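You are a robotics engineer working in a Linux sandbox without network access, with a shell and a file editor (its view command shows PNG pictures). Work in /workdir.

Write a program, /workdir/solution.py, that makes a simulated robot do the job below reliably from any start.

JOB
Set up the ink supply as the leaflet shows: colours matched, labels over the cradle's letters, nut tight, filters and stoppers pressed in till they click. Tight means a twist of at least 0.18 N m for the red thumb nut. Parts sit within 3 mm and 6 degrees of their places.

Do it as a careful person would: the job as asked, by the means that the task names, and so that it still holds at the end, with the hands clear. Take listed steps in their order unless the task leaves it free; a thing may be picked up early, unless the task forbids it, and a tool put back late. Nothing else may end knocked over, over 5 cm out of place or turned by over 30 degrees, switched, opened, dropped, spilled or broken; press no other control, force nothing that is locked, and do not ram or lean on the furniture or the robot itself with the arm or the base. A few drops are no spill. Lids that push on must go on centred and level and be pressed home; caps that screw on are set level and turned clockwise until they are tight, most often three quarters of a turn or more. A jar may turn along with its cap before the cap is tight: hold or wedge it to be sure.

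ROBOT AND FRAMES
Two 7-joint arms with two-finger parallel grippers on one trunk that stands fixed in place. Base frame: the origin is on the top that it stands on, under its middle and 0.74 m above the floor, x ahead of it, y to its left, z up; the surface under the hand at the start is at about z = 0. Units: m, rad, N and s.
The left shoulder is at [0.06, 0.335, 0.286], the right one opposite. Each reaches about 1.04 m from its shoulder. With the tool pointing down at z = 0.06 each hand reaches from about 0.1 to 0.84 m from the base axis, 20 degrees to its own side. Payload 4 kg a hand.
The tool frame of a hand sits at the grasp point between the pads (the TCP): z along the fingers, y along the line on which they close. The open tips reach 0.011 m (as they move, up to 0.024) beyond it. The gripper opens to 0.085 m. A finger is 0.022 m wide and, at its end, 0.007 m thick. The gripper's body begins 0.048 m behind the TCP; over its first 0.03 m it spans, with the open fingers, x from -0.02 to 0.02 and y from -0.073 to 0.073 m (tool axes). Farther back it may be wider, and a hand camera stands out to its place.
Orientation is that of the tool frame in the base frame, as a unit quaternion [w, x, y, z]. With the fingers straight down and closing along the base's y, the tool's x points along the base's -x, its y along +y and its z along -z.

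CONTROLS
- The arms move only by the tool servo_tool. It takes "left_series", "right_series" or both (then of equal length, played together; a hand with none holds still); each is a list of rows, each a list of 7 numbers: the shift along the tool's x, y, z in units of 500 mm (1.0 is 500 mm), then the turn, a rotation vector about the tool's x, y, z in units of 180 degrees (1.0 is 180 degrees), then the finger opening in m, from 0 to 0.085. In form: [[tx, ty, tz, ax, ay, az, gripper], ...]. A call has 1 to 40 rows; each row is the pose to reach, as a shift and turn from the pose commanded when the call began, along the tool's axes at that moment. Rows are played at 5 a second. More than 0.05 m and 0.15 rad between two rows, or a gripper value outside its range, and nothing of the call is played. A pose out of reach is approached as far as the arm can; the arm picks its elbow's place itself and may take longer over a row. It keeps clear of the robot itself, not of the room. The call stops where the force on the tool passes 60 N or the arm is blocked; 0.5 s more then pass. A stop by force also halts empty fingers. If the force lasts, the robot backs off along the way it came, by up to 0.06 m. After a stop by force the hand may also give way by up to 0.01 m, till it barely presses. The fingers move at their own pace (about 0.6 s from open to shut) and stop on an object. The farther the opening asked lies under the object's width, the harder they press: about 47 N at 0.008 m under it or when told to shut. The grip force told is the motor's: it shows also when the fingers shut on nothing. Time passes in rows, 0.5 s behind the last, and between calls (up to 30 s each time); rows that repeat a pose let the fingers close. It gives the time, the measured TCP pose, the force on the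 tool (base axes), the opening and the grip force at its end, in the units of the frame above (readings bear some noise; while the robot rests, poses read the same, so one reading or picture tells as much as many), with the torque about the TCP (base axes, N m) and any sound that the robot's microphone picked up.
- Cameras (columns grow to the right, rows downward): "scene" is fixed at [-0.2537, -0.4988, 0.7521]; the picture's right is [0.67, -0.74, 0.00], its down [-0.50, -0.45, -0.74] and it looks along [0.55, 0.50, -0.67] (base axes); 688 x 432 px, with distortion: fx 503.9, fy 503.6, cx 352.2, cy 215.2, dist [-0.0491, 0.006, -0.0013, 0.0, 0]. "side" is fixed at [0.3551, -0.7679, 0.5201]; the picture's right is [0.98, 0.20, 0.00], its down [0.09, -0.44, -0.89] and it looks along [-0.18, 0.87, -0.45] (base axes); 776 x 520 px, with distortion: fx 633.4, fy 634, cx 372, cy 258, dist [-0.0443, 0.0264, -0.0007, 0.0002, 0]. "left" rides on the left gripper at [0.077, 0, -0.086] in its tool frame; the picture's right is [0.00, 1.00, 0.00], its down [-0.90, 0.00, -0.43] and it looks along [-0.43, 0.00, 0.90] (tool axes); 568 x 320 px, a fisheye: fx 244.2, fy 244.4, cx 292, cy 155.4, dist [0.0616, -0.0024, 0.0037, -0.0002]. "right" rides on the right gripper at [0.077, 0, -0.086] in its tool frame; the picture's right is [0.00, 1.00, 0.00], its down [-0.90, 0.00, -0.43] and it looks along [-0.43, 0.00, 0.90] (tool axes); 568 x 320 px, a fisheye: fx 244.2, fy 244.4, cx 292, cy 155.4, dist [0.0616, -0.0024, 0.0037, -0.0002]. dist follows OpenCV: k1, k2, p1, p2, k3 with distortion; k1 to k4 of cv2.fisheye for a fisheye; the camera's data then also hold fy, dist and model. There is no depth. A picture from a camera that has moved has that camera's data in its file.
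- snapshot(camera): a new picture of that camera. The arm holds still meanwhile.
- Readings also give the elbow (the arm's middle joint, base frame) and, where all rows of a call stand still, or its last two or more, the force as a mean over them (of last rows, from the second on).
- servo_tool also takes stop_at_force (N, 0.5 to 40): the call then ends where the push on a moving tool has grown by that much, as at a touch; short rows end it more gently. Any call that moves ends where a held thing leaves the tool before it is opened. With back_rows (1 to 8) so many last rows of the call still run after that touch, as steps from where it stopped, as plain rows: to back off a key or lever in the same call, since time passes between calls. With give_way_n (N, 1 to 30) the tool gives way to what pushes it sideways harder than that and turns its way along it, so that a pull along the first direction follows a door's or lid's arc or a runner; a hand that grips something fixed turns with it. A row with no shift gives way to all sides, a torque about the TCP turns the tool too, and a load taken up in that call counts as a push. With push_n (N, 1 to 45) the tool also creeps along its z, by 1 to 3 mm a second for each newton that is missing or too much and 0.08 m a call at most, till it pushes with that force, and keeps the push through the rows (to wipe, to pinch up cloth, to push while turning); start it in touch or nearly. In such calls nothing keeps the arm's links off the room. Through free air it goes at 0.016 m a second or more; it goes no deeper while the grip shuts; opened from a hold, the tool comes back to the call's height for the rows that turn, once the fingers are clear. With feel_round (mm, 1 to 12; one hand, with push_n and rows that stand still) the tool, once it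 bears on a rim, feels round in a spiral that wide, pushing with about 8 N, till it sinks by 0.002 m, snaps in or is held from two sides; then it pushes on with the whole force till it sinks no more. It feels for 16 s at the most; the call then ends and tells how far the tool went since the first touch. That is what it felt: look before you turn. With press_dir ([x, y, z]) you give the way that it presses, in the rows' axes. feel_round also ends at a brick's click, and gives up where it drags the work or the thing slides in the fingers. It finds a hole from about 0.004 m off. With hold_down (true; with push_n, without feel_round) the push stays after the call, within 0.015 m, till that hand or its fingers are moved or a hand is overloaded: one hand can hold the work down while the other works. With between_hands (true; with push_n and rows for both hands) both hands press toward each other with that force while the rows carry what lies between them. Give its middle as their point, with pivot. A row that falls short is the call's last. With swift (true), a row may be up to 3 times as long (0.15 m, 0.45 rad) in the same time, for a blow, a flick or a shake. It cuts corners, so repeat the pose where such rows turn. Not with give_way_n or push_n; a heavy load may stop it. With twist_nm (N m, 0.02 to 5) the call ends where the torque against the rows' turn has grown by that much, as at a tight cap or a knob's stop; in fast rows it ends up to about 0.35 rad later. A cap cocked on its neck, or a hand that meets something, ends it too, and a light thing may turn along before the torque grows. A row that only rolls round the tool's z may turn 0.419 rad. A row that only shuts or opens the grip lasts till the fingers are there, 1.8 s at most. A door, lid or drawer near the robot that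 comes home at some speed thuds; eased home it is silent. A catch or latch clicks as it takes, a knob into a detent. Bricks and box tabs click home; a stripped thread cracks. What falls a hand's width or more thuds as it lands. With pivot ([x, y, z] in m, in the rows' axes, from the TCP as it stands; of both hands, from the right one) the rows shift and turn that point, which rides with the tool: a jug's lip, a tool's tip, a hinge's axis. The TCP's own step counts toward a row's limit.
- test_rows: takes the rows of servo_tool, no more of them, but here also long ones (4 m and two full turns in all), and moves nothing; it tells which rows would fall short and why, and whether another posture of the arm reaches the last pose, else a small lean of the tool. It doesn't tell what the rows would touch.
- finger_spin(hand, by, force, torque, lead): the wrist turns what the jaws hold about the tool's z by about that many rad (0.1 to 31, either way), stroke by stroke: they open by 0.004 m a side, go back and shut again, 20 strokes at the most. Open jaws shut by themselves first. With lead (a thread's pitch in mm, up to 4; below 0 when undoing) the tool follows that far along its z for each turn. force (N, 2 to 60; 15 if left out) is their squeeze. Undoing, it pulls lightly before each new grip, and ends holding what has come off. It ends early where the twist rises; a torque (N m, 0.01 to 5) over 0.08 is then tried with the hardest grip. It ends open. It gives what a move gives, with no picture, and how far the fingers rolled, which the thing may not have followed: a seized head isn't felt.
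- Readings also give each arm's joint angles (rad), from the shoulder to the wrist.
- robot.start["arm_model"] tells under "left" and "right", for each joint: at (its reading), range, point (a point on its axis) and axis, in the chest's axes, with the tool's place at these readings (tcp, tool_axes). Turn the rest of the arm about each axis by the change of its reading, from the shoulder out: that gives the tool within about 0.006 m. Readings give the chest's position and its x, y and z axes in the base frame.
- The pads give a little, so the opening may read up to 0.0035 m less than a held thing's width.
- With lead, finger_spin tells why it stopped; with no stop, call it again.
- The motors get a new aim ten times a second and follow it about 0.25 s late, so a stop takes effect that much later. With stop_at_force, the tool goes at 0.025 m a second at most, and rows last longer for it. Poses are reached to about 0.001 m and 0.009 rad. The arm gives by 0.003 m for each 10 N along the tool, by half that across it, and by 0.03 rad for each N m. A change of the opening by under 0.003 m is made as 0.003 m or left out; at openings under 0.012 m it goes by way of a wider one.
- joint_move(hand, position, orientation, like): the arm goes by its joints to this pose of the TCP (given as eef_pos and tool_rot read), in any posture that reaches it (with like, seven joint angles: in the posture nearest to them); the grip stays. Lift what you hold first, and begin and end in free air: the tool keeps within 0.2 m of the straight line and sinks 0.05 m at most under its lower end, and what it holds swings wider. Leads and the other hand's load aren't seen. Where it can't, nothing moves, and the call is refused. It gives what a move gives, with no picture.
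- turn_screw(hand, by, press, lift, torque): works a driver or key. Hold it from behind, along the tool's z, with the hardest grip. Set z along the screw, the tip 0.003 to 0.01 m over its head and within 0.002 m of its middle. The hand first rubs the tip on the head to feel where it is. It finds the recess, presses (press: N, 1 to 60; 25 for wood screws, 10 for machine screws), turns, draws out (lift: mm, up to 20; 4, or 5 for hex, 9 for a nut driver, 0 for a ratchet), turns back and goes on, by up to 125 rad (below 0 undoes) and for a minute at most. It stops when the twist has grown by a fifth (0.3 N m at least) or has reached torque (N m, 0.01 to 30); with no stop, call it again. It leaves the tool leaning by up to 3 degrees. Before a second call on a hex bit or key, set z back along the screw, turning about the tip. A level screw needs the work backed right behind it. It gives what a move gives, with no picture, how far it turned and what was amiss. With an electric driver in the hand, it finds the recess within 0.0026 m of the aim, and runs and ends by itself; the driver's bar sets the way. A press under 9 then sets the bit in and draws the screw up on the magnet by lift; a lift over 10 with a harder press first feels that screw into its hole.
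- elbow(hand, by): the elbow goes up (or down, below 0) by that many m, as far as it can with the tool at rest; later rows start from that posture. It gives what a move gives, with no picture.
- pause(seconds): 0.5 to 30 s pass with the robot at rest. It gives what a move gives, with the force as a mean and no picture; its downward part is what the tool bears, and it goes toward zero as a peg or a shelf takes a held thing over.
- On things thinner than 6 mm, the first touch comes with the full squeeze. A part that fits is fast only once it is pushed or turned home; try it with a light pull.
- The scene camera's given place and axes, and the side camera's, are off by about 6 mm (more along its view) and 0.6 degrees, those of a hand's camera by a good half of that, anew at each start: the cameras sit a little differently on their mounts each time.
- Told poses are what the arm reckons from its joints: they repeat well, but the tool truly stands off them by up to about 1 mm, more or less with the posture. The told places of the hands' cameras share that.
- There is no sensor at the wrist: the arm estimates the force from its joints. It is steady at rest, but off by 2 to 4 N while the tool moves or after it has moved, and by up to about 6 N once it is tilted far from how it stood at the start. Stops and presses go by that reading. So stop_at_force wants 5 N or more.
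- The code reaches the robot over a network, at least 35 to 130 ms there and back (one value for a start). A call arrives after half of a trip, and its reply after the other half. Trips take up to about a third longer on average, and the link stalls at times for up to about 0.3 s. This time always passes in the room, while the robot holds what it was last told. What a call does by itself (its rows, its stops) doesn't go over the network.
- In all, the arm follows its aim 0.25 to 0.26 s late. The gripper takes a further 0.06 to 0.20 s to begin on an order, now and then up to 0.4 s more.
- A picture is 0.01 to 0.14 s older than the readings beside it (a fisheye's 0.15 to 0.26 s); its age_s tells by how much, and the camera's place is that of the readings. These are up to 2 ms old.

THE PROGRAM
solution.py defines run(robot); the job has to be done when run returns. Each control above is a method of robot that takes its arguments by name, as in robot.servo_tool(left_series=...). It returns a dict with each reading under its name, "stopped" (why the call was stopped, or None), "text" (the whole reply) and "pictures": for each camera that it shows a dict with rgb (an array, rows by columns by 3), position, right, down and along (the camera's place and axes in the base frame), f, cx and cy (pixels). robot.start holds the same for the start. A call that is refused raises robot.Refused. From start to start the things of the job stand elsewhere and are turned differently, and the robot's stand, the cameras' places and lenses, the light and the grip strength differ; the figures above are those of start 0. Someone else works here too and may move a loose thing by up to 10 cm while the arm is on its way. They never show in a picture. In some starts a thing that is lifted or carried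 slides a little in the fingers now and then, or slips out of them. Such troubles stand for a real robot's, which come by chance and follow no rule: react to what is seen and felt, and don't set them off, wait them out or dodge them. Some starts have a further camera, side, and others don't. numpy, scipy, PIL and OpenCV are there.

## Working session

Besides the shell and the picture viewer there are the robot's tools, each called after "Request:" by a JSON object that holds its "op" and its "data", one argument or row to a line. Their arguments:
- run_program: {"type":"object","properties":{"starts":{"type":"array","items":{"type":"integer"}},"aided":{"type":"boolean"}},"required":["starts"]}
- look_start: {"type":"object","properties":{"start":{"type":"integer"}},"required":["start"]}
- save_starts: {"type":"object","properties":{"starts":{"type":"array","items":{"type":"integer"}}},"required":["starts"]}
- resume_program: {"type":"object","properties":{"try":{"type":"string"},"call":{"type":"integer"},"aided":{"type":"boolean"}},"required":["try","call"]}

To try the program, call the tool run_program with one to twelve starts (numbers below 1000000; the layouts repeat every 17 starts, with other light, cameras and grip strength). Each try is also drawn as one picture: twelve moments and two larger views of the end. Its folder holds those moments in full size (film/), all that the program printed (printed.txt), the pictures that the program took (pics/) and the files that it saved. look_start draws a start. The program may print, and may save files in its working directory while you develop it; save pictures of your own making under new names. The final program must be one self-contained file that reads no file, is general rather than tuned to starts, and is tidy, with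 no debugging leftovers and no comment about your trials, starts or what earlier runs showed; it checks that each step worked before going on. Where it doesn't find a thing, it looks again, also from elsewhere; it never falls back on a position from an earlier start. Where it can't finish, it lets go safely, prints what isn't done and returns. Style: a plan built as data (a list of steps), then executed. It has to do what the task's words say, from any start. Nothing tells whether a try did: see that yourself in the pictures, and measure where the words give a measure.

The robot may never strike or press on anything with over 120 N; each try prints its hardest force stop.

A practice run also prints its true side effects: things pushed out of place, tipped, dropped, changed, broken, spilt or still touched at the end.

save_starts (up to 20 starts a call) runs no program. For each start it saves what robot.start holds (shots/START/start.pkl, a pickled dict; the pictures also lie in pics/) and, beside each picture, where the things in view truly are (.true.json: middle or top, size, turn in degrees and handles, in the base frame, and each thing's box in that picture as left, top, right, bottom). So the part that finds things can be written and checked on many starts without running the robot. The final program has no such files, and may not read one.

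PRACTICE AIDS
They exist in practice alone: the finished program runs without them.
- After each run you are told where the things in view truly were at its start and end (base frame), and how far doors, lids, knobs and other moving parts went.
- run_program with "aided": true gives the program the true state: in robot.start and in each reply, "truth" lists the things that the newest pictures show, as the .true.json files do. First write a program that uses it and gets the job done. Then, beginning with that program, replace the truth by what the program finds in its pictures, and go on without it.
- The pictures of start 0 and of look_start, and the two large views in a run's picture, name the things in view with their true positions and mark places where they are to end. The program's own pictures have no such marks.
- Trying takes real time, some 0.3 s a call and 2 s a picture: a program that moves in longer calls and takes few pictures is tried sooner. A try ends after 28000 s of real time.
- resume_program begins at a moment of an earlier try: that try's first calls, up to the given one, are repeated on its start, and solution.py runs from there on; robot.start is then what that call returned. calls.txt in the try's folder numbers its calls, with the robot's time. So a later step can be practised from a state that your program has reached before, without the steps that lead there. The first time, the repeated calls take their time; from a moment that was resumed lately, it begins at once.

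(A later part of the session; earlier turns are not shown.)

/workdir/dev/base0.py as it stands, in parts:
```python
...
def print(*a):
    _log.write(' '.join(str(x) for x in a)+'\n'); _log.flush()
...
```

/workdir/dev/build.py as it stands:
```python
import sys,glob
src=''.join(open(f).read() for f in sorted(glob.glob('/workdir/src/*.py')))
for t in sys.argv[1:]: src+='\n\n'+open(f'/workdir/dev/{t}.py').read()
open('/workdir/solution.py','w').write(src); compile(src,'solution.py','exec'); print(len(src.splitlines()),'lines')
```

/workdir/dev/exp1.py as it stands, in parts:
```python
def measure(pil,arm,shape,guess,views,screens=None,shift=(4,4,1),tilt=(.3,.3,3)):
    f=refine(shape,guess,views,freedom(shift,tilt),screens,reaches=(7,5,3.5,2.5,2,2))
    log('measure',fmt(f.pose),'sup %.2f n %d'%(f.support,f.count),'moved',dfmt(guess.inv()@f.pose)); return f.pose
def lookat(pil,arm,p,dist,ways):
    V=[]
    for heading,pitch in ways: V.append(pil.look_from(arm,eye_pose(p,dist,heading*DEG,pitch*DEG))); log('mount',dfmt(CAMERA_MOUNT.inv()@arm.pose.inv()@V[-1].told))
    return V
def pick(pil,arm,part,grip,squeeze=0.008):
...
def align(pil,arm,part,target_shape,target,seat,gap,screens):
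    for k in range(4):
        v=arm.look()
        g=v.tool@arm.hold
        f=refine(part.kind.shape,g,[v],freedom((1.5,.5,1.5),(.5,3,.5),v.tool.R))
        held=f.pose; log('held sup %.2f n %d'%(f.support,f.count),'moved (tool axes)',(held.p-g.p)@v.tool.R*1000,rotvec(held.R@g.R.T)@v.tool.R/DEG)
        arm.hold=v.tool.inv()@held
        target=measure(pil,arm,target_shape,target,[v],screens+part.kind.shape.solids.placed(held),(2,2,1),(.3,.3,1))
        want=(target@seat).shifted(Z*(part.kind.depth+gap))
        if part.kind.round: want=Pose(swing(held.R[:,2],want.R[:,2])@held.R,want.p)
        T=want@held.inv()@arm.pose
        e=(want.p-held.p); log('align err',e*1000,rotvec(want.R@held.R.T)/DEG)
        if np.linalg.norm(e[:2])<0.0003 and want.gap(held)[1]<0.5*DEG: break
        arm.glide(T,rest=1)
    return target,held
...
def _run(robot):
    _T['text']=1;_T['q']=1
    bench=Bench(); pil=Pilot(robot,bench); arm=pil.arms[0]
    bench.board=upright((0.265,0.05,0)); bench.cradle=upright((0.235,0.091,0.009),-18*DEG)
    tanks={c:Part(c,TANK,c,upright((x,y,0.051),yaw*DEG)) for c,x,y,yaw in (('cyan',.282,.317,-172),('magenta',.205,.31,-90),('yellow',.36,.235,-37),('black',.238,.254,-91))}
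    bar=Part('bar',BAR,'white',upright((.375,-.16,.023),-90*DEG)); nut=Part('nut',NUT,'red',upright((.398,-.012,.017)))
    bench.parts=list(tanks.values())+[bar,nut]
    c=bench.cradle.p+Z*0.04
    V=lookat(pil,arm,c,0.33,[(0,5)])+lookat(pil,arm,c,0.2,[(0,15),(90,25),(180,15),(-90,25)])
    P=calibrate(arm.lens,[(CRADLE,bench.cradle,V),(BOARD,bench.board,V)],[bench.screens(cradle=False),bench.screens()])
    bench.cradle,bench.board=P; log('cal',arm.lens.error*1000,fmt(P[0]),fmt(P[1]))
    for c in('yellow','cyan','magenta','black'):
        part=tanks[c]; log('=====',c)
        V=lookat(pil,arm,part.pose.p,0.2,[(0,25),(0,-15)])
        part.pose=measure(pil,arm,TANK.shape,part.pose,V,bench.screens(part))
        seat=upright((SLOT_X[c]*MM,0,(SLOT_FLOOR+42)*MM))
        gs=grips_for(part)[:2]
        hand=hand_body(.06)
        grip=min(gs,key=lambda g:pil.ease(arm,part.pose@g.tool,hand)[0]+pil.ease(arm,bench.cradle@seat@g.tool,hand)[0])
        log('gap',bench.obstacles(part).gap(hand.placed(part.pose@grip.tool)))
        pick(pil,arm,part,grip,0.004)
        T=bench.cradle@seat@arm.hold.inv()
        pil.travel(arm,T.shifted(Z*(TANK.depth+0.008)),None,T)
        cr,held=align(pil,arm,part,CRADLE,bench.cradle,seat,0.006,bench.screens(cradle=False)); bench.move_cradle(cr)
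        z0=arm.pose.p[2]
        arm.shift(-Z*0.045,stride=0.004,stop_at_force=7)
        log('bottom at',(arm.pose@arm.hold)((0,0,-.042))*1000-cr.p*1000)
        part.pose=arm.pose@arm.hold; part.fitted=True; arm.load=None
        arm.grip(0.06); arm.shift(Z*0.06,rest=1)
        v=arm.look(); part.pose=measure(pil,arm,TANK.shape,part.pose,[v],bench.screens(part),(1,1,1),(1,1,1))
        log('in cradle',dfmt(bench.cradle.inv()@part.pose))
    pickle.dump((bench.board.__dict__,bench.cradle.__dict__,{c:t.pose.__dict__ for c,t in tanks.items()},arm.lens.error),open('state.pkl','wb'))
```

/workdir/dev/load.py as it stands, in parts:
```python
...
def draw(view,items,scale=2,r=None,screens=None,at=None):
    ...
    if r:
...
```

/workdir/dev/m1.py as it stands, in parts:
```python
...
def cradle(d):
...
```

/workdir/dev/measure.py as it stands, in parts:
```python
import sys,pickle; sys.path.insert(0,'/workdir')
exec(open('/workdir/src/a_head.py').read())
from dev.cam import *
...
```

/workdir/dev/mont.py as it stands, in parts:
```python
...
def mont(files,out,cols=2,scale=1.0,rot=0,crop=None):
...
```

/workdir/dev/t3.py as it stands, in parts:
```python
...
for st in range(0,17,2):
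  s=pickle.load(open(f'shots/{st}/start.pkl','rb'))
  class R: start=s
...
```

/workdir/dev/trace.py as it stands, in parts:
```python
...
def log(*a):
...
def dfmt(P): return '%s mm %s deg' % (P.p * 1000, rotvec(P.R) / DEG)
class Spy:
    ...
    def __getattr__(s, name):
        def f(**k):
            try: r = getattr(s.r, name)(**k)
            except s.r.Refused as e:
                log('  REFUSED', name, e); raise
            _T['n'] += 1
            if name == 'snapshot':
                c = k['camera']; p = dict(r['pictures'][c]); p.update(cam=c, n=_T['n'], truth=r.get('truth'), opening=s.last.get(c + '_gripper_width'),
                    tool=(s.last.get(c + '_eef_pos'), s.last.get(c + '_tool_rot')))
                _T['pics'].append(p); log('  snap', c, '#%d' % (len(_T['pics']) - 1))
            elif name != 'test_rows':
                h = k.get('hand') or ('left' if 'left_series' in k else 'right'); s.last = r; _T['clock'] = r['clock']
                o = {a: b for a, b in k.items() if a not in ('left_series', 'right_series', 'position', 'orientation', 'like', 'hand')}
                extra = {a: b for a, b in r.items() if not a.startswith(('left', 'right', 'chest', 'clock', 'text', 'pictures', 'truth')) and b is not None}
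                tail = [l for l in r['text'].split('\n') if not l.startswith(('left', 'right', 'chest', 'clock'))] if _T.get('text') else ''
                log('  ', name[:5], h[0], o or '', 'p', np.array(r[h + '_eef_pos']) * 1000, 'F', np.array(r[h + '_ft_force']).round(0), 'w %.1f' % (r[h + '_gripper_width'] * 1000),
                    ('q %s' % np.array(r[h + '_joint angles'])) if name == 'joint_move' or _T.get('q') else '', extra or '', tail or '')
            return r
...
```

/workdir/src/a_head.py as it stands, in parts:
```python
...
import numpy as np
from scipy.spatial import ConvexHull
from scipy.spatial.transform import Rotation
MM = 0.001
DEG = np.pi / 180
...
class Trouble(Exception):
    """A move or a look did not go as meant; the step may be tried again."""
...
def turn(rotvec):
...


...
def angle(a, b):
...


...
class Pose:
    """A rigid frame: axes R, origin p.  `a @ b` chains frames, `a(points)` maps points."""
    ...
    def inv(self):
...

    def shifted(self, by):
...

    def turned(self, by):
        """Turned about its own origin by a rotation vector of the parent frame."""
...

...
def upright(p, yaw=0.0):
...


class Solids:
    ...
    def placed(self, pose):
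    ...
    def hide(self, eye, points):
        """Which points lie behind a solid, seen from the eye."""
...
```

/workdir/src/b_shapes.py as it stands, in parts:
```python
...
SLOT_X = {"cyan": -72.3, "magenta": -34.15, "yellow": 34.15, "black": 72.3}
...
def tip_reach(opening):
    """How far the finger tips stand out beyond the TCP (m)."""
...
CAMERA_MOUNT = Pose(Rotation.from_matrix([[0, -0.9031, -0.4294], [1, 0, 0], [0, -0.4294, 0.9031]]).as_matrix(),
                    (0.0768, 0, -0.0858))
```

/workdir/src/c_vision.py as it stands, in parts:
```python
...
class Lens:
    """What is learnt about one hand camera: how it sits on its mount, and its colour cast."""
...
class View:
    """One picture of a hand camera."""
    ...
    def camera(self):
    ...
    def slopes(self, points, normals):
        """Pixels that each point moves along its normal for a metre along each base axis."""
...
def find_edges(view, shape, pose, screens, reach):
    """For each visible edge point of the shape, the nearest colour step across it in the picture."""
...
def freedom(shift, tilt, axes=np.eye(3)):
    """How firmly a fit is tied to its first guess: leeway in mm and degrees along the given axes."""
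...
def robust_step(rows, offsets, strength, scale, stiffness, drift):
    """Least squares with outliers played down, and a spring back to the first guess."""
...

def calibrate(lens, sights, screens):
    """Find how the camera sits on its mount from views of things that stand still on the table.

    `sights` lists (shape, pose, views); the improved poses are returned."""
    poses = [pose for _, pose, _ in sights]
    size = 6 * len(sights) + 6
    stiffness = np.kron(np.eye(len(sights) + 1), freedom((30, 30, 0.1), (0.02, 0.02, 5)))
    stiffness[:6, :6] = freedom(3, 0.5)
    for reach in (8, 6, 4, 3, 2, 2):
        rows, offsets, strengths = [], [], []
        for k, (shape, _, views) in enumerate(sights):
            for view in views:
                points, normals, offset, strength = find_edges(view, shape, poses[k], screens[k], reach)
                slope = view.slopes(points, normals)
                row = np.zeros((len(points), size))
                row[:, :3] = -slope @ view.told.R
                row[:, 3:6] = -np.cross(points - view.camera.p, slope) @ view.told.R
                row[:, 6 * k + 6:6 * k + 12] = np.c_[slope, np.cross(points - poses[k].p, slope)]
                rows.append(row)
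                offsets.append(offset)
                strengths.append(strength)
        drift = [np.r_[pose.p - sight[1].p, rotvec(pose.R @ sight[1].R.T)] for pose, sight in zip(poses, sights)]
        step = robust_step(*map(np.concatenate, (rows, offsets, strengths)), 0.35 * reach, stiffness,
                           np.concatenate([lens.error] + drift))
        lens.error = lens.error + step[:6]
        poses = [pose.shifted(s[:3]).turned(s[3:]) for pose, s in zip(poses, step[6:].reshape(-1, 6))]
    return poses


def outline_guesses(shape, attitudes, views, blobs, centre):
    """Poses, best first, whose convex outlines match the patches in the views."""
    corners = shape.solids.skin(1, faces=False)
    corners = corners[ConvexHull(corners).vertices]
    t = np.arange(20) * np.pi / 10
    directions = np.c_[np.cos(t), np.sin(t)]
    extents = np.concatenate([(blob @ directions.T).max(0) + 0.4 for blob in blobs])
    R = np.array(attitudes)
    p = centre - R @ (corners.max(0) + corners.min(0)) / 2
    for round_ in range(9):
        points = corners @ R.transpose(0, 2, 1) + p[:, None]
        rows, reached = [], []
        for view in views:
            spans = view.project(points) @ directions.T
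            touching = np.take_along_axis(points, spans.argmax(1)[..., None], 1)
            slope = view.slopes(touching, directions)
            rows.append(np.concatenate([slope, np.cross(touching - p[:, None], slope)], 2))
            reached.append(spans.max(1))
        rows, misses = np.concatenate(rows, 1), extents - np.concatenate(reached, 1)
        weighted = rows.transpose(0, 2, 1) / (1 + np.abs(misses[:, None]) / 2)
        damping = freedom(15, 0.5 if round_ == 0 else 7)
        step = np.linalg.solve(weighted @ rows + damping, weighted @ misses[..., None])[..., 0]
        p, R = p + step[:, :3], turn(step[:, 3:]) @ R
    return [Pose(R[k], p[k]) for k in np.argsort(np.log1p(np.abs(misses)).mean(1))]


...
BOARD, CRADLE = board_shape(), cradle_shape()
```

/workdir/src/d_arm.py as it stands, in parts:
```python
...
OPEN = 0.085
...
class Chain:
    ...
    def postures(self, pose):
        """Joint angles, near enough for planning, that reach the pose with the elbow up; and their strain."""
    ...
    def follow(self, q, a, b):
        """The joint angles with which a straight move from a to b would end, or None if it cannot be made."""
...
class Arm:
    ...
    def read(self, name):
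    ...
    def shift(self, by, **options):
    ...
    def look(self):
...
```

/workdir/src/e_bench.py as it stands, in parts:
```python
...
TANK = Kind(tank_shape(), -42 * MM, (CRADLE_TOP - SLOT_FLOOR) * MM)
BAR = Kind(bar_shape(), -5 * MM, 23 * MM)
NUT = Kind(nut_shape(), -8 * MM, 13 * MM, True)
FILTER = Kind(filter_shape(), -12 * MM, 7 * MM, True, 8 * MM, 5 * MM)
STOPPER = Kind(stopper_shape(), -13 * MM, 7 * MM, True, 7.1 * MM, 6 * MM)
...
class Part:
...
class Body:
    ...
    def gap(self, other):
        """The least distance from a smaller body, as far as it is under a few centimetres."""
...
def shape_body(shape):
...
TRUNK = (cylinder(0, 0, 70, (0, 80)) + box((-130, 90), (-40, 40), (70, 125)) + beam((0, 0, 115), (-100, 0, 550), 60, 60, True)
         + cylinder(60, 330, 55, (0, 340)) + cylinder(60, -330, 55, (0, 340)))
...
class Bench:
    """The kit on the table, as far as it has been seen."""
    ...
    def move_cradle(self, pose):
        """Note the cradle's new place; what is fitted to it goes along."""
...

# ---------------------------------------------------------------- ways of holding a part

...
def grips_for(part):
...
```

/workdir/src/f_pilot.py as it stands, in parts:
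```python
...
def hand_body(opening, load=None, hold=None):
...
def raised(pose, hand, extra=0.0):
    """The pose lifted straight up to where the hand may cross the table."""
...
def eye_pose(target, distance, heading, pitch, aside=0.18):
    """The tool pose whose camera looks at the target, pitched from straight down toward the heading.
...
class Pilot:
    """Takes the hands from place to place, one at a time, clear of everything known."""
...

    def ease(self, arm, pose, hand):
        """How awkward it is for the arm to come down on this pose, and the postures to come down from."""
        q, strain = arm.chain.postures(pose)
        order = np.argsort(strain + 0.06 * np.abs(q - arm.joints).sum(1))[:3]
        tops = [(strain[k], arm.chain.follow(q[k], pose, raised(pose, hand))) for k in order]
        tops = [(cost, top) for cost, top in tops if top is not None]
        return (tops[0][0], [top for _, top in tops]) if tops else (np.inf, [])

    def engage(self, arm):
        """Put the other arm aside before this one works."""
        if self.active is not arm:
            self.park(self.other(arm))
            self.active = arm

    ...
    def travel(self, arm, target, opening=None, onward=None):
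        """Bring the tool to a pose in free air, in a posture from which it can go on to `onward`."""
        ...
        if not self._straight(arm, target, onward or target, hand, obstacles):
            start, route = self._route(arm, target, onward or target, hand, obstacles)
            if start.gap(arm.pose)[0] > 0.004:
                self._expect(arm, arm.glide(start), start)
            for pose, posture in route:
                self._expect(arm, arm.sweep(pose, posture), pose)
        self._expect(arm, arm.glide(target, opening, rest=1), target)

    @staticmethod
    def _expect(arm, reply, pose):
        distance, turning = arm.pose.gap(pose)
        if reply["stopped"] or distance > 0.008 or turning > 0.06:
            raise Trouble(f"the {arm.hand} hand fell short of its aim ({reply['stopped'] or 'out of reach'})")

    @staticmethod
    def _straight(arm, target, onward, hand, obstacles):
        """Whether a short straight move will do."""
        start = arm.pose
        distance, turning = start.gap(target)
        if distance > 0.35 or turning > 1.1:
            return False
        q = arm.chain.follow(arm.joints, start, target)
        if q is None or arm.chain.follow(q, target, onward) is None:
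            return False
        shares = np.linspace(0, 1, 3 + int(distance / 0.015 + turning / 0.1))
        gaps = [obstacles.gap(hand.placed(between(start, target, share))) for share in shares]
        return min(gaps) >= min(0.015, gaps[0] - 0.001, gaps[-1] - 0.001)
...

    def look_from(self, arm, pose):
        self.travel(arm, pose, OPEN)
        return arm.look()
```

```bash
cd /workdir && cut -c1-260 runs/006_start0/log.txt | sed "s/'' *,//g"
```

```text
[1 5]    joint r  p [ 199.4 -660.   360. ] F [-1. -0.  0.] w 85.3 q [-2.18  0.48 -1.56  1.55  0.48  1.58  2.68]  
[2 6]    servo r  p [ 200.5 -659.7  360. ] F [0. 1. 0.] w 85.3 q [-2.16  0.48 -1.55  1.54  0.48  1.59  2.67]  
[3 8]    servo l  p [266.4  91.4 279.7] F [ 1.  0. -1.] w 85.3 q [ 0.09  0.22 -0.79  1.79  0.03  1.31  2.26]  
[4 8]   snap left #0
[4 8] mount [0.31 0.55 0.46] mm [ 0.02 -0.07 -0.12] deg
[5 9]    servo l  p [259.4  90.2 156. ] F [-1.  2.  0.] w 85.3 q [ 0.29  0.32 -0.72  2.14  0.29  0.79  1.95]  
[6 9]   snap left #1
[6 9] mount [0.56 0.15 0.36] mm [-0.02 -0.14 -0.01] deg
[7 10]    servo l  p [260.1  90.6 176.4] F [ 0.  0. -1.] w 85.3 q [ 0.25  0.27 -0.75  2.1   0.24  0.85  2.  ]  
[8 16]    joint l  p [235.2  96.5 177.6] F [-0.  0. -0.] w 85.3 q [ 0.72  0.27 -0.36  2.05  0.21  1.    0.36]  
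[9 17]    servo l  p [234.5  97.4 159. ] F [-1.  1. -0.] w 85.3 q [ 0.73  0.3  -0.35  2.09  0.23  0.93  0.34]  
[10 17]   snap left #2
[10 17] mount [-0.03  0.46  0.39] mm [ 0.06  0.07 -0.1 ] deg
[11 18]    servo l  p [234.3  97.6 178.1] F [0. 1. 0.] w 85.3 q [ 0.72  0.27 -0.36  2.06  0.21  0.99  0.36]  
[12 22]    joint l  p [210.4  90.7 175.7] F [ 0.  1. -1.] w 85.3 q [ 0.98  0.13 -0.03  2.2   0.    0.81 -1.  ]  
[13 23]    servo l  p [210.   90.9 156.3] F [-0.  2. -1.] w 85.3 q [ 0.99  0.17 -0.03  2.24  0.02  0.72 -1.03]  
[14 23]   snap left #3
[14 23] mount [-0.25  0.01  0.3 ] mm [-0.1   0.1  -0.04] deg
[15 24]    servo l  p [209.9  91.3 177.2] F [-1.  1. -0.] w 85.3 q [ 0.99  0.12 -0.03  2.21  0.02  0.8  -1.03]  
[16 29]    joint l  p [234.7  85.3 177.4] F [-1.  0.  0.] w 85.3 q [ 0.85  0.09  0.03  2.27 -0.19  0.66 -2.25]  
[17 30]    servo l  p [235.2  84.7 159.4] F [-1. -1.  1.] w 85.3 q [ 0.85  0.13  0.02  2.3  -0.21  0.6  -2.23]  
[18 30]   snap left #4
[18 30] mount [ 0.06 -0.43  0.1 ] mm [-0.13 -0.    0.  ] deg
[18 30] cal [ -0.88   3.09   0.47  -3.44   2.76 -15.46] [234.8   90.93   8.99] z[0. 0. 1.] yaw -16.9 [265.46  49.73  -0.  ] z[0. 0. 1.] yaw 1.2
[18 30] ===== yellow
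[19 31]    servo l  p [235.   85.  177.4] F [0. 1. 0.] w 85.3 q [ 0.85  0.09  0.03  2.27 -0.19  0.67 -2.25]  
[20 45]    joint l  p [365.8 234.9 177.6] F [-0.  0. -1.] w 85.3 q [-0.22  0.15 -0.63  2.23  0.26  0.64  2.54]  
[21 46]    servo l  p [365.6 235.1 160.6] F [-1. -0.  0.] w 85.3 q [-0.18  0.2  -0.61  2.25  0.33  0.59  2.47]  
[22 46]   snap left #5
[22 46] mount [ 0.48 -0.    0.15] mm [-0.04 -0.08 -0.12] deg
[23 48]    servo l  p [435.5 235.6 132.1] F [-2.  0. -0.] w 85.3 q [-0.14  0.84 -0.56  1.46  0.22  1.45  2.68]  
[24 48]   snap left #6
[24 48] mount [ 0.1   0.39 -0.06] mm [-0.07 -0.01 -0.09] deg
[24 48] measure [359.91 234.8   50.48] z[-0. -0.  1.] yaw -36.7 sup 0.66 n 580 moved [ 0.04 -0.22 -0.52] mm [ 0.25 -0.    0.28] deg
[24 48] gap 0.05785997275947778
[25 49]    servo l  p [435.6 235.4 180.4] F [-2. -0. -1.] w 85.3 q [-0.14  0.77 -0.58  1.41  0.2   1.56  2.69]  
[26 57]    joint l  p [360.  234.1 176. ] F [-0.  0. -1.] w 85.3 q [-0.01  0.23 -0.38  2.1   0.12  0.84  0.21]  
[27 58]    servo l  p [359.7 234.9 141.3] F [-2.  1. -0.] w 60.5 q [ 0.02  0.29 -0.35  2.17  0.17  0.7   0.15]  
[28 58]   snap left #7
[28 58] measure [359.62 235.    50.28] z[-0.  0.  1.] yaw -36.3 sup 0.69 n 223 moved [-0.35 -0.01 -0.2 ] mm [-0.3  -0.27  0.38] deg
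[29 59]    servo l  p [359.3 235.1 105.3] F [-0. -1.  0.] w 60.5 q [ 0.05  0.38 -0.32  2.22  0.21  0.57  0.11]  
[30 61]    servo l {'stop_at_force': 8} p [359.5 234.8  86.2] F [0. 1. 1.] w 60.5 q [ 0.08  0.43 -0.29  2.24  0.25  0.5   0.08]  
[30 61] pick err [ 0.19  0.26 -0.47] mm [ 0.01 -0.02 -0.09] deg
[31 62]    servo l  p [359.4 234.8  86.3] F [0. 1. 1.] w 48.1 q [ 0.07  0.42 -0.29  2.24  0.24  0.5   0.08]  
[31 62] hold [-0.1   0.   36.02] mm [179.99   0.14  -0.03] deg
[32 63]    servo l  p [359.5 235.8 136.8] F [ 0.  0. -1.] w 48.1 q [ 0.01  0.3  -0.35  2.17  0.16  0.69  0.16]  
[33 65]    servo l  p [267.8  80.7 138.5] F [-0.  0. -1.] w 48.1 q [ 0.59  0.32 -0.34  2.14  0.15  0.71 -0.74]  
[34 65]   snap left #8
[34 65] held sup 0.65 n 196 moved (tool axes) [-0.26  0.23 -0.44] [ 0.19 -0.09 -0.61]
[34 65] measure [234.77  89.75   9.35] z[-0.  0.  1.] yaw -17.0 sup 0.68 n 258 moved [ 0.32 -1.14  0.36] mm [-0.13 -0.09 -0.11] deg
[34 65] align err [ 0.32 -0.32 -0.97] [-0.14 -0.55 -0.85]
[35 66]    servo l  p [267.9  80.5 138.2] F [ 0.  0. -0.] w 48.1 q [ 0.61  0.31 -0.34  2.15  0.17  0.69 -0.75]  
[36 66]   snap left #9
[36 66] held sup 0.65 n 196 moved (tool axes) [ 0.03  0.03 -0.04] [-0.08  0.02 -0.22]
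[36 66] measure [235.18  89.48   9.42] z[-0.  0.  1.] yaw -16.9 sup 0.72 n 260 moved [ 0.47 -0.14  0.07] mm [-0.02 -0.04  0.09] deg
[36 66] align err [-0.25 -0.36 -0.59] [0.01 0.57 0.03]
[37 67]    servo l  p [268.1  80.3 137.7] F [ 0. -0.  0.] w 48.1 q [ 0.59  0.32 -0.34  2.14  0.16  0.7  -0.73]  
[38 67]   snap left #10
[38 67] held sup 0.64 n 196 moved (tool axes) [ 0.01 -0.01  0.03] [ 0.04  0.02 -0.07]
[38 67] measure [235.04  89.5    9.99] z[-0.  0.  1.] yaw -16.9 sup 0.71 n 260 moved [-0.14 -0.03  0.57] mm [-0.03 -0.07 -0.03] deg
[38 67] align err [-0.16 -0.31  0.17] [-0.13 -0.2  -0.1 ]
[39 68]    servo l  p [268.   80.3 137.5] F [ 0. -0.  0.] w 48.1 q [ 0.59  0.32 -0.34  2.14  0.16  0.7  -0.73]  
[40 68]   snap left #11
[40 68] held sup 0.63 n 196 moved (tool axes) [-0.02  0.01  0.01] [-0.    0.02 -0.  ]
[40 68] measure [235.07  89.45   9.84] z[-0.  0.  1.] yaw -16.9 sup 0.73 n 260 moved [ 0.04 -0.03 -0.15] mm [0.02 0.02 0.09] deg
[40 68] align err [-0.12 -0.32  0.24] [-0.08 -0.15 -0.01]
[41 70]    servo l  p [267.2  79.8 137.5] F [ 0. -0.  0.] w 48.1 q [ 0.6   0.31 -0.34  2.15  0.16  0.69 -0.74]  
[42 72]    servo l {'stop_at_force': 7} p [267.1  80.   98.3] F [-1.  2.  0.] w 48.1 q [ 0.64  0.41 -0.29  2.2   0.22  0.55 -0.79] {'stopped': "stopped in row 12 (left hand): the force on the tool changed by as much as was asked; the commanded pose now lies on
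[42 72] bottom at [ 32.17 -10.21  10.88]
[43 74]    servo l  p [267.1  79.9  98.2] F [-1.  2. -0.] w 60.1 q [ 0.64  0.41 -0.29  2.2   0.22  0.55 -0.8 ]  
[44 75]    servo l  p [267.5  79.7 158.5] F [1. 1. 0.] w 60.1 q [ 0.58  0.27 -0.35  2.12  0.13  0.76 -0.71]  
[45 75]   snap left #12
[45 75] measure [266.87  79.53  61.81] z[0. 0. 1.] yaw -16.7 sup 0.64 n 176 moved [-0.07 -0.01 -0.91] mm [0.07 0.53 0.2 ] deg
[45 75] in cradle [33.47 -0.43 51.87] mm [-0.    0.2   0.14] deg
[45 75] ===== cyan
[45 75] Traceback (most recent call last):
  File "solution.py", line 1178, in run
    try: _run(Spy(robot))
         ~~~~^^^^^^^^^^^^
  File "solution.py", line 1194, in _run
    V=lookat(pil,arm,part.pose.p,0.2,[(0,25),(0,-15)])
  File "solution.py", line 1151, in lookat
    for heading,pitch in ways: V.append(pil.look_from(arm,eye_pose(p,dist,heading*DEG,pitch*DEG))); log('mount',dfmt(CAMERA_MOUNT.inv()@arm.pose.inv()@V[-1].told))
                                        ~~~~~~~~~~~~~^^^^^^^^^^^^^^^^^^^^^^^^^^^^^^^^^^^^^^^^^^^^
  File "solution.py", line 1109, in look_from
    self.travel(arm, pose, OPEN)
    ~~~~~~~~~~~^^^^^^^^^^^^^^^^^
  File "solution.py", line 1033, in travel
    self._travel(arm, target, opening, onward)
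    ~~~~~~~~~~~~^^^^^^^^^^^^^^^^^^^^^^^^^^^^^^
  File "solution.py", line 1041, in _travel
    start, route = self._route(arm, target, onward or target, hand, obstacles)
                   ~~~~~~~~~~~^^^^^^^^^^^^^^^^^^^^^^^^^^^^^^^^^^^^^^^^^^^^^^^^
  File "solution.py", line 1082, in _route
    raise Trouble(f"no clear way for the {arm.hand} arm")
<run_path>.Trouble: no clear way for the left arm

[45 75] real time 67
```

```bash
cd /workdir && python3 - <<'EOF'
import re
s=open('src/c_vision.py').read()
a=s.index('def calibrate('); b=s.index('def outline_guesses')
s=s[:a]+'''def calibrate(lens, views, things):
    """Find how the camera sits on its mount from views of things that stand still on the table.

    `things` lists (shape, pose, screens); the improved poses are returned.  The unknowns are the
    mount's error, each thing's shift and turn, and the arm's own small error in each view."""
    stiffness = block_diag(freedom(3, 0.4), *[freedom((30, 30, 0.3), (0.03, 0.03, 5))] * len(things),
                           *[freedom(0.5, 0.07)] * len(views))
    state = np.r_[lens.error, np.zeros(len(stiffness) - 6)].reshape(-1, 6)
    for reach in (8, 6, 4, 3, 2, 2):
        rows, offsets, strengths = [], [], []
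        for (k, (shape, pose, screens)), (v, view) in itertools.product(enumerate(things, 1), enumerate(views, 1)):
            lens.error = state[0] + state[-v]
            pose = pose.shifted(state[k, :3]).turned(state[k, 3:])
            points, normals, offset, strength = find_edges(view, shape, pose, screens, reach)
            slope = view.slopes(points, normals)
            row = np.zeros((len(points), *state.shape))
            row[:, 0] = row[:, -v] = -np.c_[slope @ view.told.R, np.cross(points - view.camera.p, slope) @ view.told.R]
            row[:, k] = np.c_[slope, np.cross(points - pose.p, slope)]
            rows.append(row.reshape(len(points), state.size))
            offsets.append(offset)
            strengths.append(strength)
        step = robust_step(*map(np.concatenate, (rows, offsets, strengths)), 0.35 * reach, stiffness, state.ravel())
        state = state + step.reshape(-1, 6)
    lens.error = state[0]
    return [pose.shifted(s[:3]).turned(s[3:]) for (_, pose, _), s in zip(things, state[1:])]


'''+s[b:]
open('src/c_vision.py','w').write(s)
s=open('src/a_head.py').read()
s=s.replace('from scipy.spatial import ConvexHull','from scipy.linalg import block_diag\nfrom scipy.spatial import ConvexHull')
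open('src/a_head.py','w').write(s)
EOF
cat > dev/t5.py <<'EOF'
exec(open('/workdir/dev/load.py').read())
L=pickle.load(open('runs/006_start0/log.pkl','rb'))
for idx in ([0,1,2,3,4],[0,1,2],[0,1,3],[0,1,2,3,4,5,6],[1,2,3,4]):
    lens=Lens(); V=[View(L[i],lens,.085) for i in idx]
    cr=upright((0.235,0.091,0.009),-18*DEG)
    t=time.time()
    P=calibrate(lens,V,[(CRADLE,cr,TRUNK),(BOARD,upright((.265,.05,0)),TRUNK+CRADLE.solids.placed(cr))])
    print(idx,lens.error*1000,P[0].p*1000,P[0].yaw/DEG,P[1].p*1000,P[1].yaw/DEG,round(time.time()-t,1))
V=[View(L[i],lens,L[i]['opening']) for i in (1,2,7,8)]
mont([draw(v,[(CRADLE,P[0]),(BOARD,P[1])],2) for v in V],'tmp/d1.png',2,0.7)
EOF
python3 dev/t5.py
```

```text
[0, 1, 2, 3, 4] [ 0.054  2.762  0.353 -4.668 -4.282 -1.034] [234.905  91.122   8.987] -17.82685169731345 [264.996  49.736  -0.013] 0.302511778917015 0.2
[0, 1, 2] [-0.444  2.115  0.034 -5.74  -0.45  -6.117] [234.393  90.862   8.983] -17.480127411294546 [264.647  49.917  -0.006] 0.6650053120448849 0.1
[0, 1, 3] [ 0.12   2.657  0.394 -5.146 -2.941 -4.456] [234.979  91.013   8.955] -17.638217767760345 [265.193  49.765   0.026] 0.5369723808220908 0.1
[0, 1, 2, 3, 4, 5, 6] [ 0.497  2.958  0.47  -4.316 -6.795  3.66 ] [234.748  91.021   9.047] -18.137715619650145 [264.608  49.573   0.013] 0.018227192203830046 0.3
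[1, 2, 3, 4] [ 0.084  2.866  0.375 -4.379 -5.879  1.18 ] [234.873  91.272   9.048] -17.97717939554767 [264.932  49.728  -0.056] 0.1353023916776694 0.2
```

```bash
cd /workdir && python3 - <<'EOF'
s=open('src/f_pilot.py').read()
a=s.index('    def ease('); b=s.index('    def engage(')
s=s[:a]+'''    @staticmethod
    def ease(arm, pose, hand, before):
        """How awkward it is to come down on this pose from the joint angles `before`, and the angles there."""
        q, strain = arm.chain.postures(pose)
        costs = strain + 0.15 * np.abs(q - before).max(1, initial=0)
        for k in np.argsort(costs)[:3]:
            if arm.chain.follow(q[k], pose, raised(pose, hand)) is not None:
                return costs[k], q[k]
        return np.inf, before

'''+s[b:]
a=s.index('    def look_from(')
s=s[:a]+'''    def watch(self, target, distances, pitch=15 * DEG, spread=0.0, headings=None, arms=None, but=None):
        """Pictures of a point: one, or two from `spread` to either side, taken where that is easiest."""
        hand, obstacles, screens = hand_body(OPEN), self.bench.obstacles(), self.bench.screens(but)
        headings = np.arange(12) * np.pi / 6 if headings is None else headings
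        options = []
        for arm, distance, heading in itertools.product(arms or self.arms, distances, headings):
            middle = eye_pose(target, distance, heading, pitch)
            poses = [middle.shifted(side * spread * middle.R[:, 1]) for side in ((-1, 1) if spread else (0,))]
            poses.sort(key=lambda pose: pose.gap(arm.pose)[0])
            cost = max(self.ease(arm, pose, hand, arm.joints)[0] for pose in poses)
            cost += 2 * sum(screens.hide(pose(CAMERA_MOUNT.p), [target])[0] for pose in poses)
            options.append((cost + 0.8 * (arm is not self.active) + 15 * distance, arm, poses))
        for cost, arm, poses in sorted(options, key=lambda option: option[0]):
            if cost < np.inf and all(obstacles.gap(hand.placed(pose)) > 0.02 for pose in poses):
                return arm, [self.look_from(arm, pose, poses[-1]) for pose in poses]
        raise Trouble("no place from which to look")

    def look_from(self, arm, pose, onward=None):
        self.travel(arm, pose, OPEN, onward)
        return arm.look()
'''
open('src/f_pilot.py','w').write(s)
s=open('dev/exp1.py').read()
s=s.replace("P=calibrate(arm.lens,[(CRADLE,bench.cradle,V),(BOARD,bench.board,V)],[bench.screens(cradle=False),bench.screens()])","P=calibrate(arm.lens,V,[(CRADLE,bench.cradle,bench.screens(cradle=False)),(BOARD,bench.board,bench.screens())])")
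s=s.replace("V=lookat(pil,arm,part.pose.p,0.2,[(0,25),(0,-15)])","_,V=pil.watch(part.pose.p,(0.2,0.24),spread=0.08,headings=part.pose.yaw+np.array([0,np.pi]),arms=[arm],but=part)")
s=s.replace("pil.ease(arm,part.pose@g.tool,hand)[0]+pil.ease(arm,bench.cradle@seat@g.tool,hand)[0]","pil.ease(arm,part.pose@g.tool,hand,arm.joints)[0]+pil.ease(arm,bench.cradle@seat@g.tool,hand,arm.joints)[0]")
s=s.replace("_T['text']=1;_T['q']=1","")
s=s.replace("for k in range(4):","for k in range(2):").replace("<0.0003","<0.0005").replace("; log('mount',dfmt(CAMERA_MOUNT.inv()@arm.pose.inv()@V[-1].told))","")
s=s.replace("    pickle.dump((bench.board","""    part=bar; log('===== bar')
    _,V=pil.watch(part.pose.p,(0.18,0.24),spread=0.05,arms=[arm],but=part)
    part.pose=measure(pil,arm,BAR.shape,part.pose,V,bench.screens(part))
    hand=hand_body(.03)
    grip=min(grips_for(part),key=lambda g:pil.ease(arm,part.pose@g.tool,hand,arm.joints)[0])
    seat=min([upright((0,0,0.099),a) for a in (0,np.pi)],key=lambda s:pil.ease(arm,bench.cradle@s@grip.tool,hand,arm.joints)[0])
    pick(pil,arm,part,grip)
    T=bench.cradle@seat@arm.hold.inv()
    pil.travel(arm,T.shifted(Z*(BAR.depth+0.008)),None,T)
    cr,held=align(pil,arm,part,CRADLE,bench.cradle,seat,0.005,bench.screens(cradle=False)); bench.move_cradle(cr)
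    _T['text']=1
    arm.shift(-Z*0.032,stride=0.003,stop_at_force=6)
    log('bottom at',(arm.pose@arm.hold)((0,0,-.005))*1000-cr.p*1000)
    arm.look()
    pickle.dump((bench.board""")
open('dev/exp1.py','w').write(s)
s=open('dev/trace.py').read()
s=s.replace("tail = [l for l in r['text'].split('\\n') if not l.startswith(('left', 'right', 'chest', 'clock'))] if _T.get('text') else ''","tail = [l for l in r['text'].split('\\n') if l.strip() and not l.startswith(('left', 'right', 'chest', 'clock', 'stopped in'))]")
s=s.replace("extra = {a: b for","extra = {a: (b[:70] if a == 'stopped' else b) for")
open('dev/trace.py','w').write(s)
EOF
python3 dev/build.py trace exp1
```

```text
1244 lines
```

Request:
{"op": "run_program", "data": {
  "starts": [0]
}}

```text
start 0: the program ran to its end; ended at 69 s after 42 calls; force stops 0; side effects: none; picture: runs/007_start0/film.png
truly, at the start (base frame, m): ink tank cradle middle [0.235, 0.091, 0.068], turned -18.0 degrees; cyan ink tank middle [0.282, 0.317, 0.057], turned -172.0 degrees; magenta ink tank middle [0.205, 0.31, 0.057], turned -90.0 degrees; yellow ink tank middle [0.36, 0.235, 0.057], turned -37.0 degrees; black ink tank middle [0.238, 0.254, 0.057], turned -91.0 degrees; clamp bar middle [0.375, -0.16, 0.023], turned -90.0 degrees; cyan stopper middle [0.1, -0.165, 0.007], turned 130.0 degrees; air filter middle [0.317, -0.031, 0.017], turned -98.0 degrees; magenta stopper middle [0.095, -0.232, 0.007], turned -116.0 degrees; air filter middle [0.217, -0.069, 0.018], turned 98.0 degrees; yellow stopper middle [0.175, -0.1, 0.022], turned 90.0 degrees; air filter middle [0.331, -0.195, 0.017], turned 97.0 degrees; black stopper middle [0.104, -0.198, 0.007], turned -28.0 degrees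; air filter middle [0.251, -0.019, 0.017], turned 84.0 degrees; red thumb nut middle [0.398, -0.012, 0.017], turned -30.0 degrees; ink supply leaflet middle [0.534, 0.079, 0.133], turned -90.0 degrees
truly, at the end (base frame, m): ink tank cradle middle [0.235, 0.091, 0.068], turned -18.0 degrees; cyan ink tank middle [0.282, 0.317, 0.057], turned -172.0 degrees; magenta ink tank middle [0.205, 0.31, 0.057], turned -90.0 degrees; yellow ink tank middle [0.268, 0.08, 0.069], turned -18.0 degrees; black ink tank middle [0.238, 0.254, 0.057], turned -91.0 degrees; clamp bar middle [0.375, -0.16, 0.023], turned -90.0 degrees; cyan stopper middle [0.1, -0.165, 0.007], turned 130.0 degrees; air filter middle [0.316, -0.031, 0.017], turned 179.0 degrees; magenta stopper middle [0.095, -0.232, 0.007], turned -116.0 degrees; air filter middle [0.217, -0.069, 0.018], turned 96.0 degrees; yellow stopper middle [0.175, -0.1, 0.022], turned 90.0 degrees; air filter middle [0.33, -0.195, 0.017], turned -180.0 degrees; black stopper middle [0.104, -0.198, 0.007], turned -28.0 degrees; air filter middle [0.25, -0.019, 0.017], turned 167.0 degrees; red thumb nut middle [0.398, -0.012, 0.017], turned -30.0 degrees; dishtowel middle [0.262, 0.577, 0.025], its own corners [[0.265, 0.706, 0.005], [0.193, 0.568, 0.007], [0.322, 0.462, 0.005], [0.325, 0.59, 0.021]], 22% lying open
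```

```bash
cd /workdir && grep -v -E "^\[[0-9 ]+\]  +(servo|joint|snap)" runs/007_start0/log.txt | cut -c1-220 | tail -25
```

```text
[36 57] in cradle [33.46 -0.33 51.77] mm [-0.05  0.39  0.37] deg
[36 57] ===== cyan
[42 69] measure [281.79 317.73  51.79] z[0.01 0.   1.  ] yaw -173.0 sup 0.54 n 578 moved [ 0.11 -0.75  0.79] mm [-0.   -0.29 -1.03] deg
[42 69] gap 0.015053581497633757
[42 69] Traceback (most recent call last):
  File "solution.py", line 1196, in run
    try: _run(Spy(robot))
         ~~~~^^^^^^^^^^^^
  File "solution.py", line 1219, in _run
    pick(pil,arm,part,grip,0.004)
    ~~~~^^^^^^^^^^^^^^^^^^^^^^^^^
  File "solution.py", line 1173, in pick
    pil.travel(arm,T.shifted(Z*0.055),grip.opening,T)
    ~~~~~~~~~~^^^^^^^^^^^^^^^^^^^^^^^^^^^^^^^^^^^^^^^
  File "solution.py", line 1034, in travel
    self._travel(arm, target, opening, onward)
    ~~~~~~~~~~~~^^^^^^^^^^^^^^^^^^^^^^^^^^^^^^
  File "solution.py", line 1042, in _travel
    start, route = self._route(arm, target, onward or target, hand, obstacles)
                   ~~~~~~~~~~~^^^^^^^^^^^^^^^^^^^^^^^^^^^^^^^^^^^^^^^^^^^^^^^^
  File "solution.py", line 1083, in _route
    raise Trouble(f"no clear way for the {arm.hand} arm")
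<run_path>.Trouble: no clear way for the left arm

[42 69] real time 62
```

```bash
cd /workdir && python3 - <<'EOF'
s=open('src/e_bench.py').read()
a=s.index('# ---------------------------------------------------------------- ways of holding a part')
open('src/e_bench.py','w').write(s[:a].rstrip()+'\n')
EOF
cat > src/g_grips.py <<'EOF'


# ---------------------------------------------------------------- choosing how to move a part

@dataclass
class Grip:
    tool: Pose              # the tool in the part's frame
    width: float
    cost: float

    @property
    def opening(self):
        """How far the fingers are apart on their way to the part."""
        return self.width + 0.012


@dataclass
class Transfer:
    cost: float
    arm: Arm
    start: Pose
    grip: Grip
    goal: Pose


def spins(count):
    return [upright((0, 0, 0), 2 * np.pi * k / count) for k in range(count)]


def lies(pose):
    return abs(pose.R[2, 2]) < 0.8


def stances(kind, pose):
    """The frames that describe the part equally well; a lying round part has its x upward."""
    if not kind.round:
        return [pose]
    if lies(pose):
        return [pose @ upright((0, 0, 0), np.arctan2(pose.R[2, 1], pose.R[2, 0]))]
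    return [pose @ spin for spin in spins(12)]


def grips_at(tips, pointing, closing, width, cost):
    """The two grips, camera to either side, that put the middle between the finger tips at `tips`."""
    return [Grip(Pose(np.c_[np.cross(y, pointing), y, pointing], tips - pointing * tip_reach(width)), width, cost)
            for y in (closing, -closing)]


def plug_grips(kind, pose):
    """Grips on a filter or stopper.  The hand leans from its axis, so that a lying one can be stood up."""
    def leaning(lean, along, corner, cost):
        """The tips' edge crosses the axis `along` it toward the spigot, `corner` from its own far end."""
        pointing, edge = -np.cos(lean) * Z - np.sin(lean) * X, np.cos(lean) * X - np.sin(lean) * Z
        return grips_at(-along * Z + (11 * MM - corner) * edge, pointing, Y, 2 * kind.radius, cost)

    grips = []
    if lies(pose):
        for lean, spare in itertools.product(np.array([30, 40, 50, 62, 75, 89]) * DEG, (2 * MM, 3.5 * MM)):
            corner = (kind.radius - spare) / np.cos(lean)
            along = kind.half - spare + max(corner - 22 * MM, 0) * np.sin(lean)
            grips += leaning(lean, along, corner, 400 * spare + abs(lean - 40 * DEG))
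    elif pose.R[2, 2] > 0:
        for lean in (0, 20 * DEG, 35 * DEG):
            grips += leaning(lean, kind.half - 2 * MM, 11 * MM, lean)
    else:
        for lean in (120 * DEG, 130 * DEG):
            grips += leaning(lean, -0.5 * MM, 2.5 * MM / np.cos(lean), 0)
    return grips


def tank_grips():
    grips = []
    leans = np.array([0, 15, -15, 30, -30, 45, -45, 60, -60]) * DEG
    for (closing, width), lean, depth in itertools.product(((Y, 0.048), (X, 0.030)), leans, (14, 5)):
        pointing = turn(closing * lean) @ -Z
        grips += grips_at((28 * Z + depth * pointing) * MM, pointing, closing, width, 2 * abs(lean) + (14 - depth) / 10)
    return grips


def grips_for(kind, pose):
    if kind is TANK:
        return tank_grips()
    if kind is BAR:
        return grips_at(-3 * MM * Z, -Z, Y, 0.014, 0)
    if kind is NUT:
        return grips_at(-4 * MM * Z, -Z, Y, 0.0277, 0)[:1]
    return plug_grips(kind, pose)


def crowding(obstacles, own, tool, grip):
    """How tight it is for the hand to come down to a grip, or to leave it; infinite where it would touch."""
    room = obstacles.gap(hand_body(grip.width).placed(tool))
    for lift in (0, 0.015, 0.035, 0.06):
        if room < 1.2 * MM:
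            return np.inf
        hand = hand_body(grip.opening).placed(tool.shifted(lift * Z))
        room = min(room, obstacles.gap(hand), own.gap(hand))
    return np.inf if room < 1.2 * MM else max(1 - room / 0.004, 0)


class Planner:
    """Chooses the arm, the grip and the goal for moving a part."""

    def __init__(self, pilot, bench):
        self.pilot, self.bench = pilot, bench

    def placing(self, arm, part, grip, goals, before, limit=np.inf):
        """The easiest of the (cost, pose) goals for a part held in this grip, with its whole cost."""
        hand, obstacles = hand_body(grip.width, part, grip.tool.inv()), self.bench.obstacles(part)
        costs = [cost + self.pilot.ease(arm, goal @ grip.tool, hand, before)[0] for cost, goal in goals]
        best = (np.inf, None)
        for k in np.argsort(costs):
            if costs[k] >= min(best[0], limit):
                break
            goal = goals[k][1]
            cost = costs[k] + crowding(obstacles, shape_body(part.kind.shape).placed(goal), goal @ grip.tool, grip)
            if cost < best[0]:
                best = (cost, goal)
        return best

    def pickings(self, part, pose, grips):
        """(cost, arm, start, grip, joint angles) for each way of taking the part at this pose, easiest first."""
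        obstacles, own = self.bench.obstacles(part), shape_body(part.kind.shape).placed(pose)
        ways = []
        for start, grip in itertools.product(stances(part.kind, pose), grips):
            tool = start @ grip.tool
            cost = grip.cost + (crowding(obstacles, own, tool, grip) if tool.R[2, 2] < -0.3 else np.inf)
            for arm in self.pilot.arms if cost < np.inf else []:
                strain, q = self.pilot.ease(arm, tool, hand_body(grip.opening), arm.joints)
                ways.append((cost + strain + 0.8 * (arm is not self.pilot.active), arm, start, grip, q))
        return sorted((way for way in ways if way[0] < np.inf), key=lambda way: way[0])

    def transfer(self, part, goals):
        """The best way of taking the part from where it is to one of the goals, or None."""
        best = Transfer(np.inf, None, None, None, None)
        for cost, arm, start, grip, q in self.pickings(part, part.pose, grips_for(part.kind, part.pose)):
            if cost >= best.cost:
                break
            more, goal = self.placing(arm, part, grip, goals, q, best.cost - cost)
            if cost + more < best.cost:
                best = Transfer(cost + more, arm, start, grip, goal)
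        return best if best.arm else None
EOF
cat > dev/t6.py <<'EOF'
exec(open('/workdir/dev/load.py').read())
def world(st):
    """bench from the saved truth; the axis heading of lying parts is random"""
    b=Bench(); rng=np.random.default_rng(st); txt=open('truth_all.txt').read().split('-- ')[1:][st].split('\n')[1:]
    for l in txt:
        if not l.strip(): continue
        w=l.split(); name=' '.join(w[:-5]); x,y,z,yaw,tilt=map(float,w[-5:])
        if name=='clamp bar': b.board=upright((x-.11,y+.21,0)); b.parts.append(Part(name,BAR,'white',upright((x,y,z),yaw*DEG)))
        elif name=='ink tank cradle': b.cradle=upright((x,y,.009),yaw*DEG)
        elif 'nut' in name: b.parts.append(Part(name,NUT,'red',upright((x,y,z))))
        elif 'ink tank' in name:
            R=turn(Z*yaw*DEG) if tilt<5 else turn(-X*tilt*DEG)@turn(Z*(0 if st in(1,8,12) else np.pi/2))
            P=Pose(R,(x,y,z))@Pose(None,(0,0,-.006)); b.parts.append(Part(name,TANK,w[0],P))
        elif 'filter' in name or 'stopper' in name:
            k=FILTER if 'filter' in name else STOPPER
            R=turn(Z*rng.uniform(0,7))@turn(Y*(tilt if tilt!=91 else 90)*DEG); P=Pose(R,(x,y,z))@Pose(None,(0,0,.0005 if k is FILTER else .0035))
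            if tilt==91: P.p[2]=(0.009 if z>.012 else 0)+k.radius
            b.parts.append(Part(name,k,'white' if k is FILTER else w[0],P))
    return b
if __name__=='__main__':
  for st in map(int,sys.argv[1:]):
    class R: start=pickle.load(open(f'shots/{st}/start.pkl','rb'))
    b=world(st); pil=Pilot(R,b); pl=Planner(pil,b); tanks={p.colour:p for p in b.parts if p.kind is TANK}; nf=0
    for p in sorted(b.parts,key=lambda p:[TANK,BAR,NUT,FILTER,STOPPER].index(p.kind)):
        if p.kind is TANK: G=[b.cradle@upright((SLOT_X[p.colour]*MM,0,.052))]
        elif p.kind is BAR: G=[b.cradle@upright((0,0,.099))@s for s in spins(2)]
        elif p.kind is NUT: G=[b.cradle@upright((0,0,.112))@s for s in spins(12)]
        elif p.kind is FILTER: G=[list(tanks.values())[nf].pose@upright((0,.0157,.059))@s for s in spins(24)]; nf+=1
        else: G=[tanks[p.colour].pose@upright((0,-.0157,.060))@s for s in spins(24)]
        t=time.time(); T=pl.transfer(p,[(0,g) for g in G])
        if T: print(st,p.name,T.arm.hand,'cost %.2f'%T.cost,'lean %.0f'%(angle(T.grip.tool.R[:,2],-Z)/DEG),'camup %.1f'%(T.start@T.grip.tool).R[2,0],'toward',(b.cradle.R.T@(T.goal@T.grip.tool).R[:,2]).round(1),'%.1fs'%(time.time()-t))
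        else: print(st,p.name,'NONE','%.1fs'%(time.time()-t))
        p.pose=G[0]; p.fitted=True
EOF
python3 dev/t6.py 0 1 12
```

```text
0 black ink tank right cost 1.36 lean 0 camup 0.0 toward [ 0.  0. -1.] 0.4s
0 cyan ink tank right cost 2.02 lean 15 camup -0.3 toward [-0.3  0.  -1. ] 0.5s
0 magenta ink tank right cost 1.34 lean 0 camup 0.0 toward [ 0.  0. -1.] 0.4s
0 yellow ink tank right cost 1.16 lean 0 camup 0.0 toward [ 0.  0. -1.] 0.6s
0 clamp bar right cost 1.51 lean 0 camup 0.0 toward [ 0.  0. -1.] 0.1s
0 red thumb nut right cost 1.26 lean 0 camup 0.0 toward [ 0.  0. -1.] 0.2s
0 air filter NONE 0.1s
0 air filter left cost 3.69 lean 89 camup 0.0 toward [-0.5 -0.9 -0. ] 0.2s
0 air filter NONE 0.6s
0 air filter left cost 3.62 lean 62 camup 0.5 toward [-0.2 -0.9 -0.5] 0.8s
0 black stopper NONE 0.1s
0 cyan stopper left cost 3.52 lean 40 camup 0.8 toward [-0.2  0.6 -0.8] 1.2s
0 magenta stopper NONE 0.0s
0 yellow stopper left cost 2.07 lean 0 camup 0.0 toward [ 0.  0. -1.] 5.7s
1 black ink tank left cost 1.35 lean 0 camup 0.0 toward [ 0.  0. -1.] 0.5s
1 cyan ink tank right cost 2.88 lean 45 camup 0.2 toward [ 0.   0.7 -0.7] 0.1s
1 magenta ink tank right cost 3.28 lean 30 camup -0.5 toward [-0.5  0.  -0.9] 0.7s
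1 yellow ink tank left cost 1.62 lean 15 camup 0.3 toward [-0.3  0.  -1. ] 0.6s
1 clamp bar right cost 2.67 lean 0 camup 0.0 toward [ 0.  0. -1.] 0.0s
1 red thumb nut right cost 2.20 lean 0 camup 0.0 toward [ 0.  0. -1.] 0.3s
1 air filter right cost 3.39 lean 75 camup -0.3 toward [-0.8 -0.5 -0.3] 0.8s
1 air filter right cost 3.35 lean 75 camup 0.3 toward [ 0.9  0.2 -0.3] 0.6s
1 air filter NONE 0.3s
1 air filter NONE 0.1s
1 black stopper right cost 6.09 lean 89 camup 0.0 toward [ 0.7  0.7 -0. ] 0.5s
1 cyan stopper right cost 4.60 lean 30 camup 0.9 toward [ 0.4  0.4 -0.9] 0.4s
1 magenta stopper NONE 0.1s
1 yellow stopper right cost 4.69 lean 30 camup 0.9 toward [ 0.   0.5 -0.9] 1.4s
12 black ink tank right cost 1.59 lean 0 camup 0.0 toward [ 0.  0. -1.] 0.5s
12 cyan ink tank left cost 3.34 lean 15 camup 0.4 toward [-0.   0.3 -1. ] 0.2s
12 magenta ink tank NONE 0.4s
12 yellow ink tank right cost 1.29 lean 0 camup 0.0 toward [ 0.  0. -1.] 0.5s
12 clamp bar left cost 1.61 lean 0 camup 0.0 toward [ 0.  0. -1.] 0.1s
12 red thumb nut left cost 1.18 lean 0 camup 0.0 toward [ 0.  0. -1.] 0.2s
12 air filter left cost 1.96 lean 0 camup 0.0 toward [ 0.  0. -1.] 2.1s
12 air filter NONE 0.2s
12 air filter NONE 0.1s
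12 air filter right cost 4.68 lean 75 camup -0.3 toward [ 0.2 -0.9 -0.3] 1.8s
12 black stopper left cost 4.06 lean 30 camup 0.9 toward [-0.4  0.4 -0.9] 0.4s
12 cyan stopper NONE 0.6s
12 magenta stopper NONE 0.1s
12 yellow stopper NONE 0.1s
```

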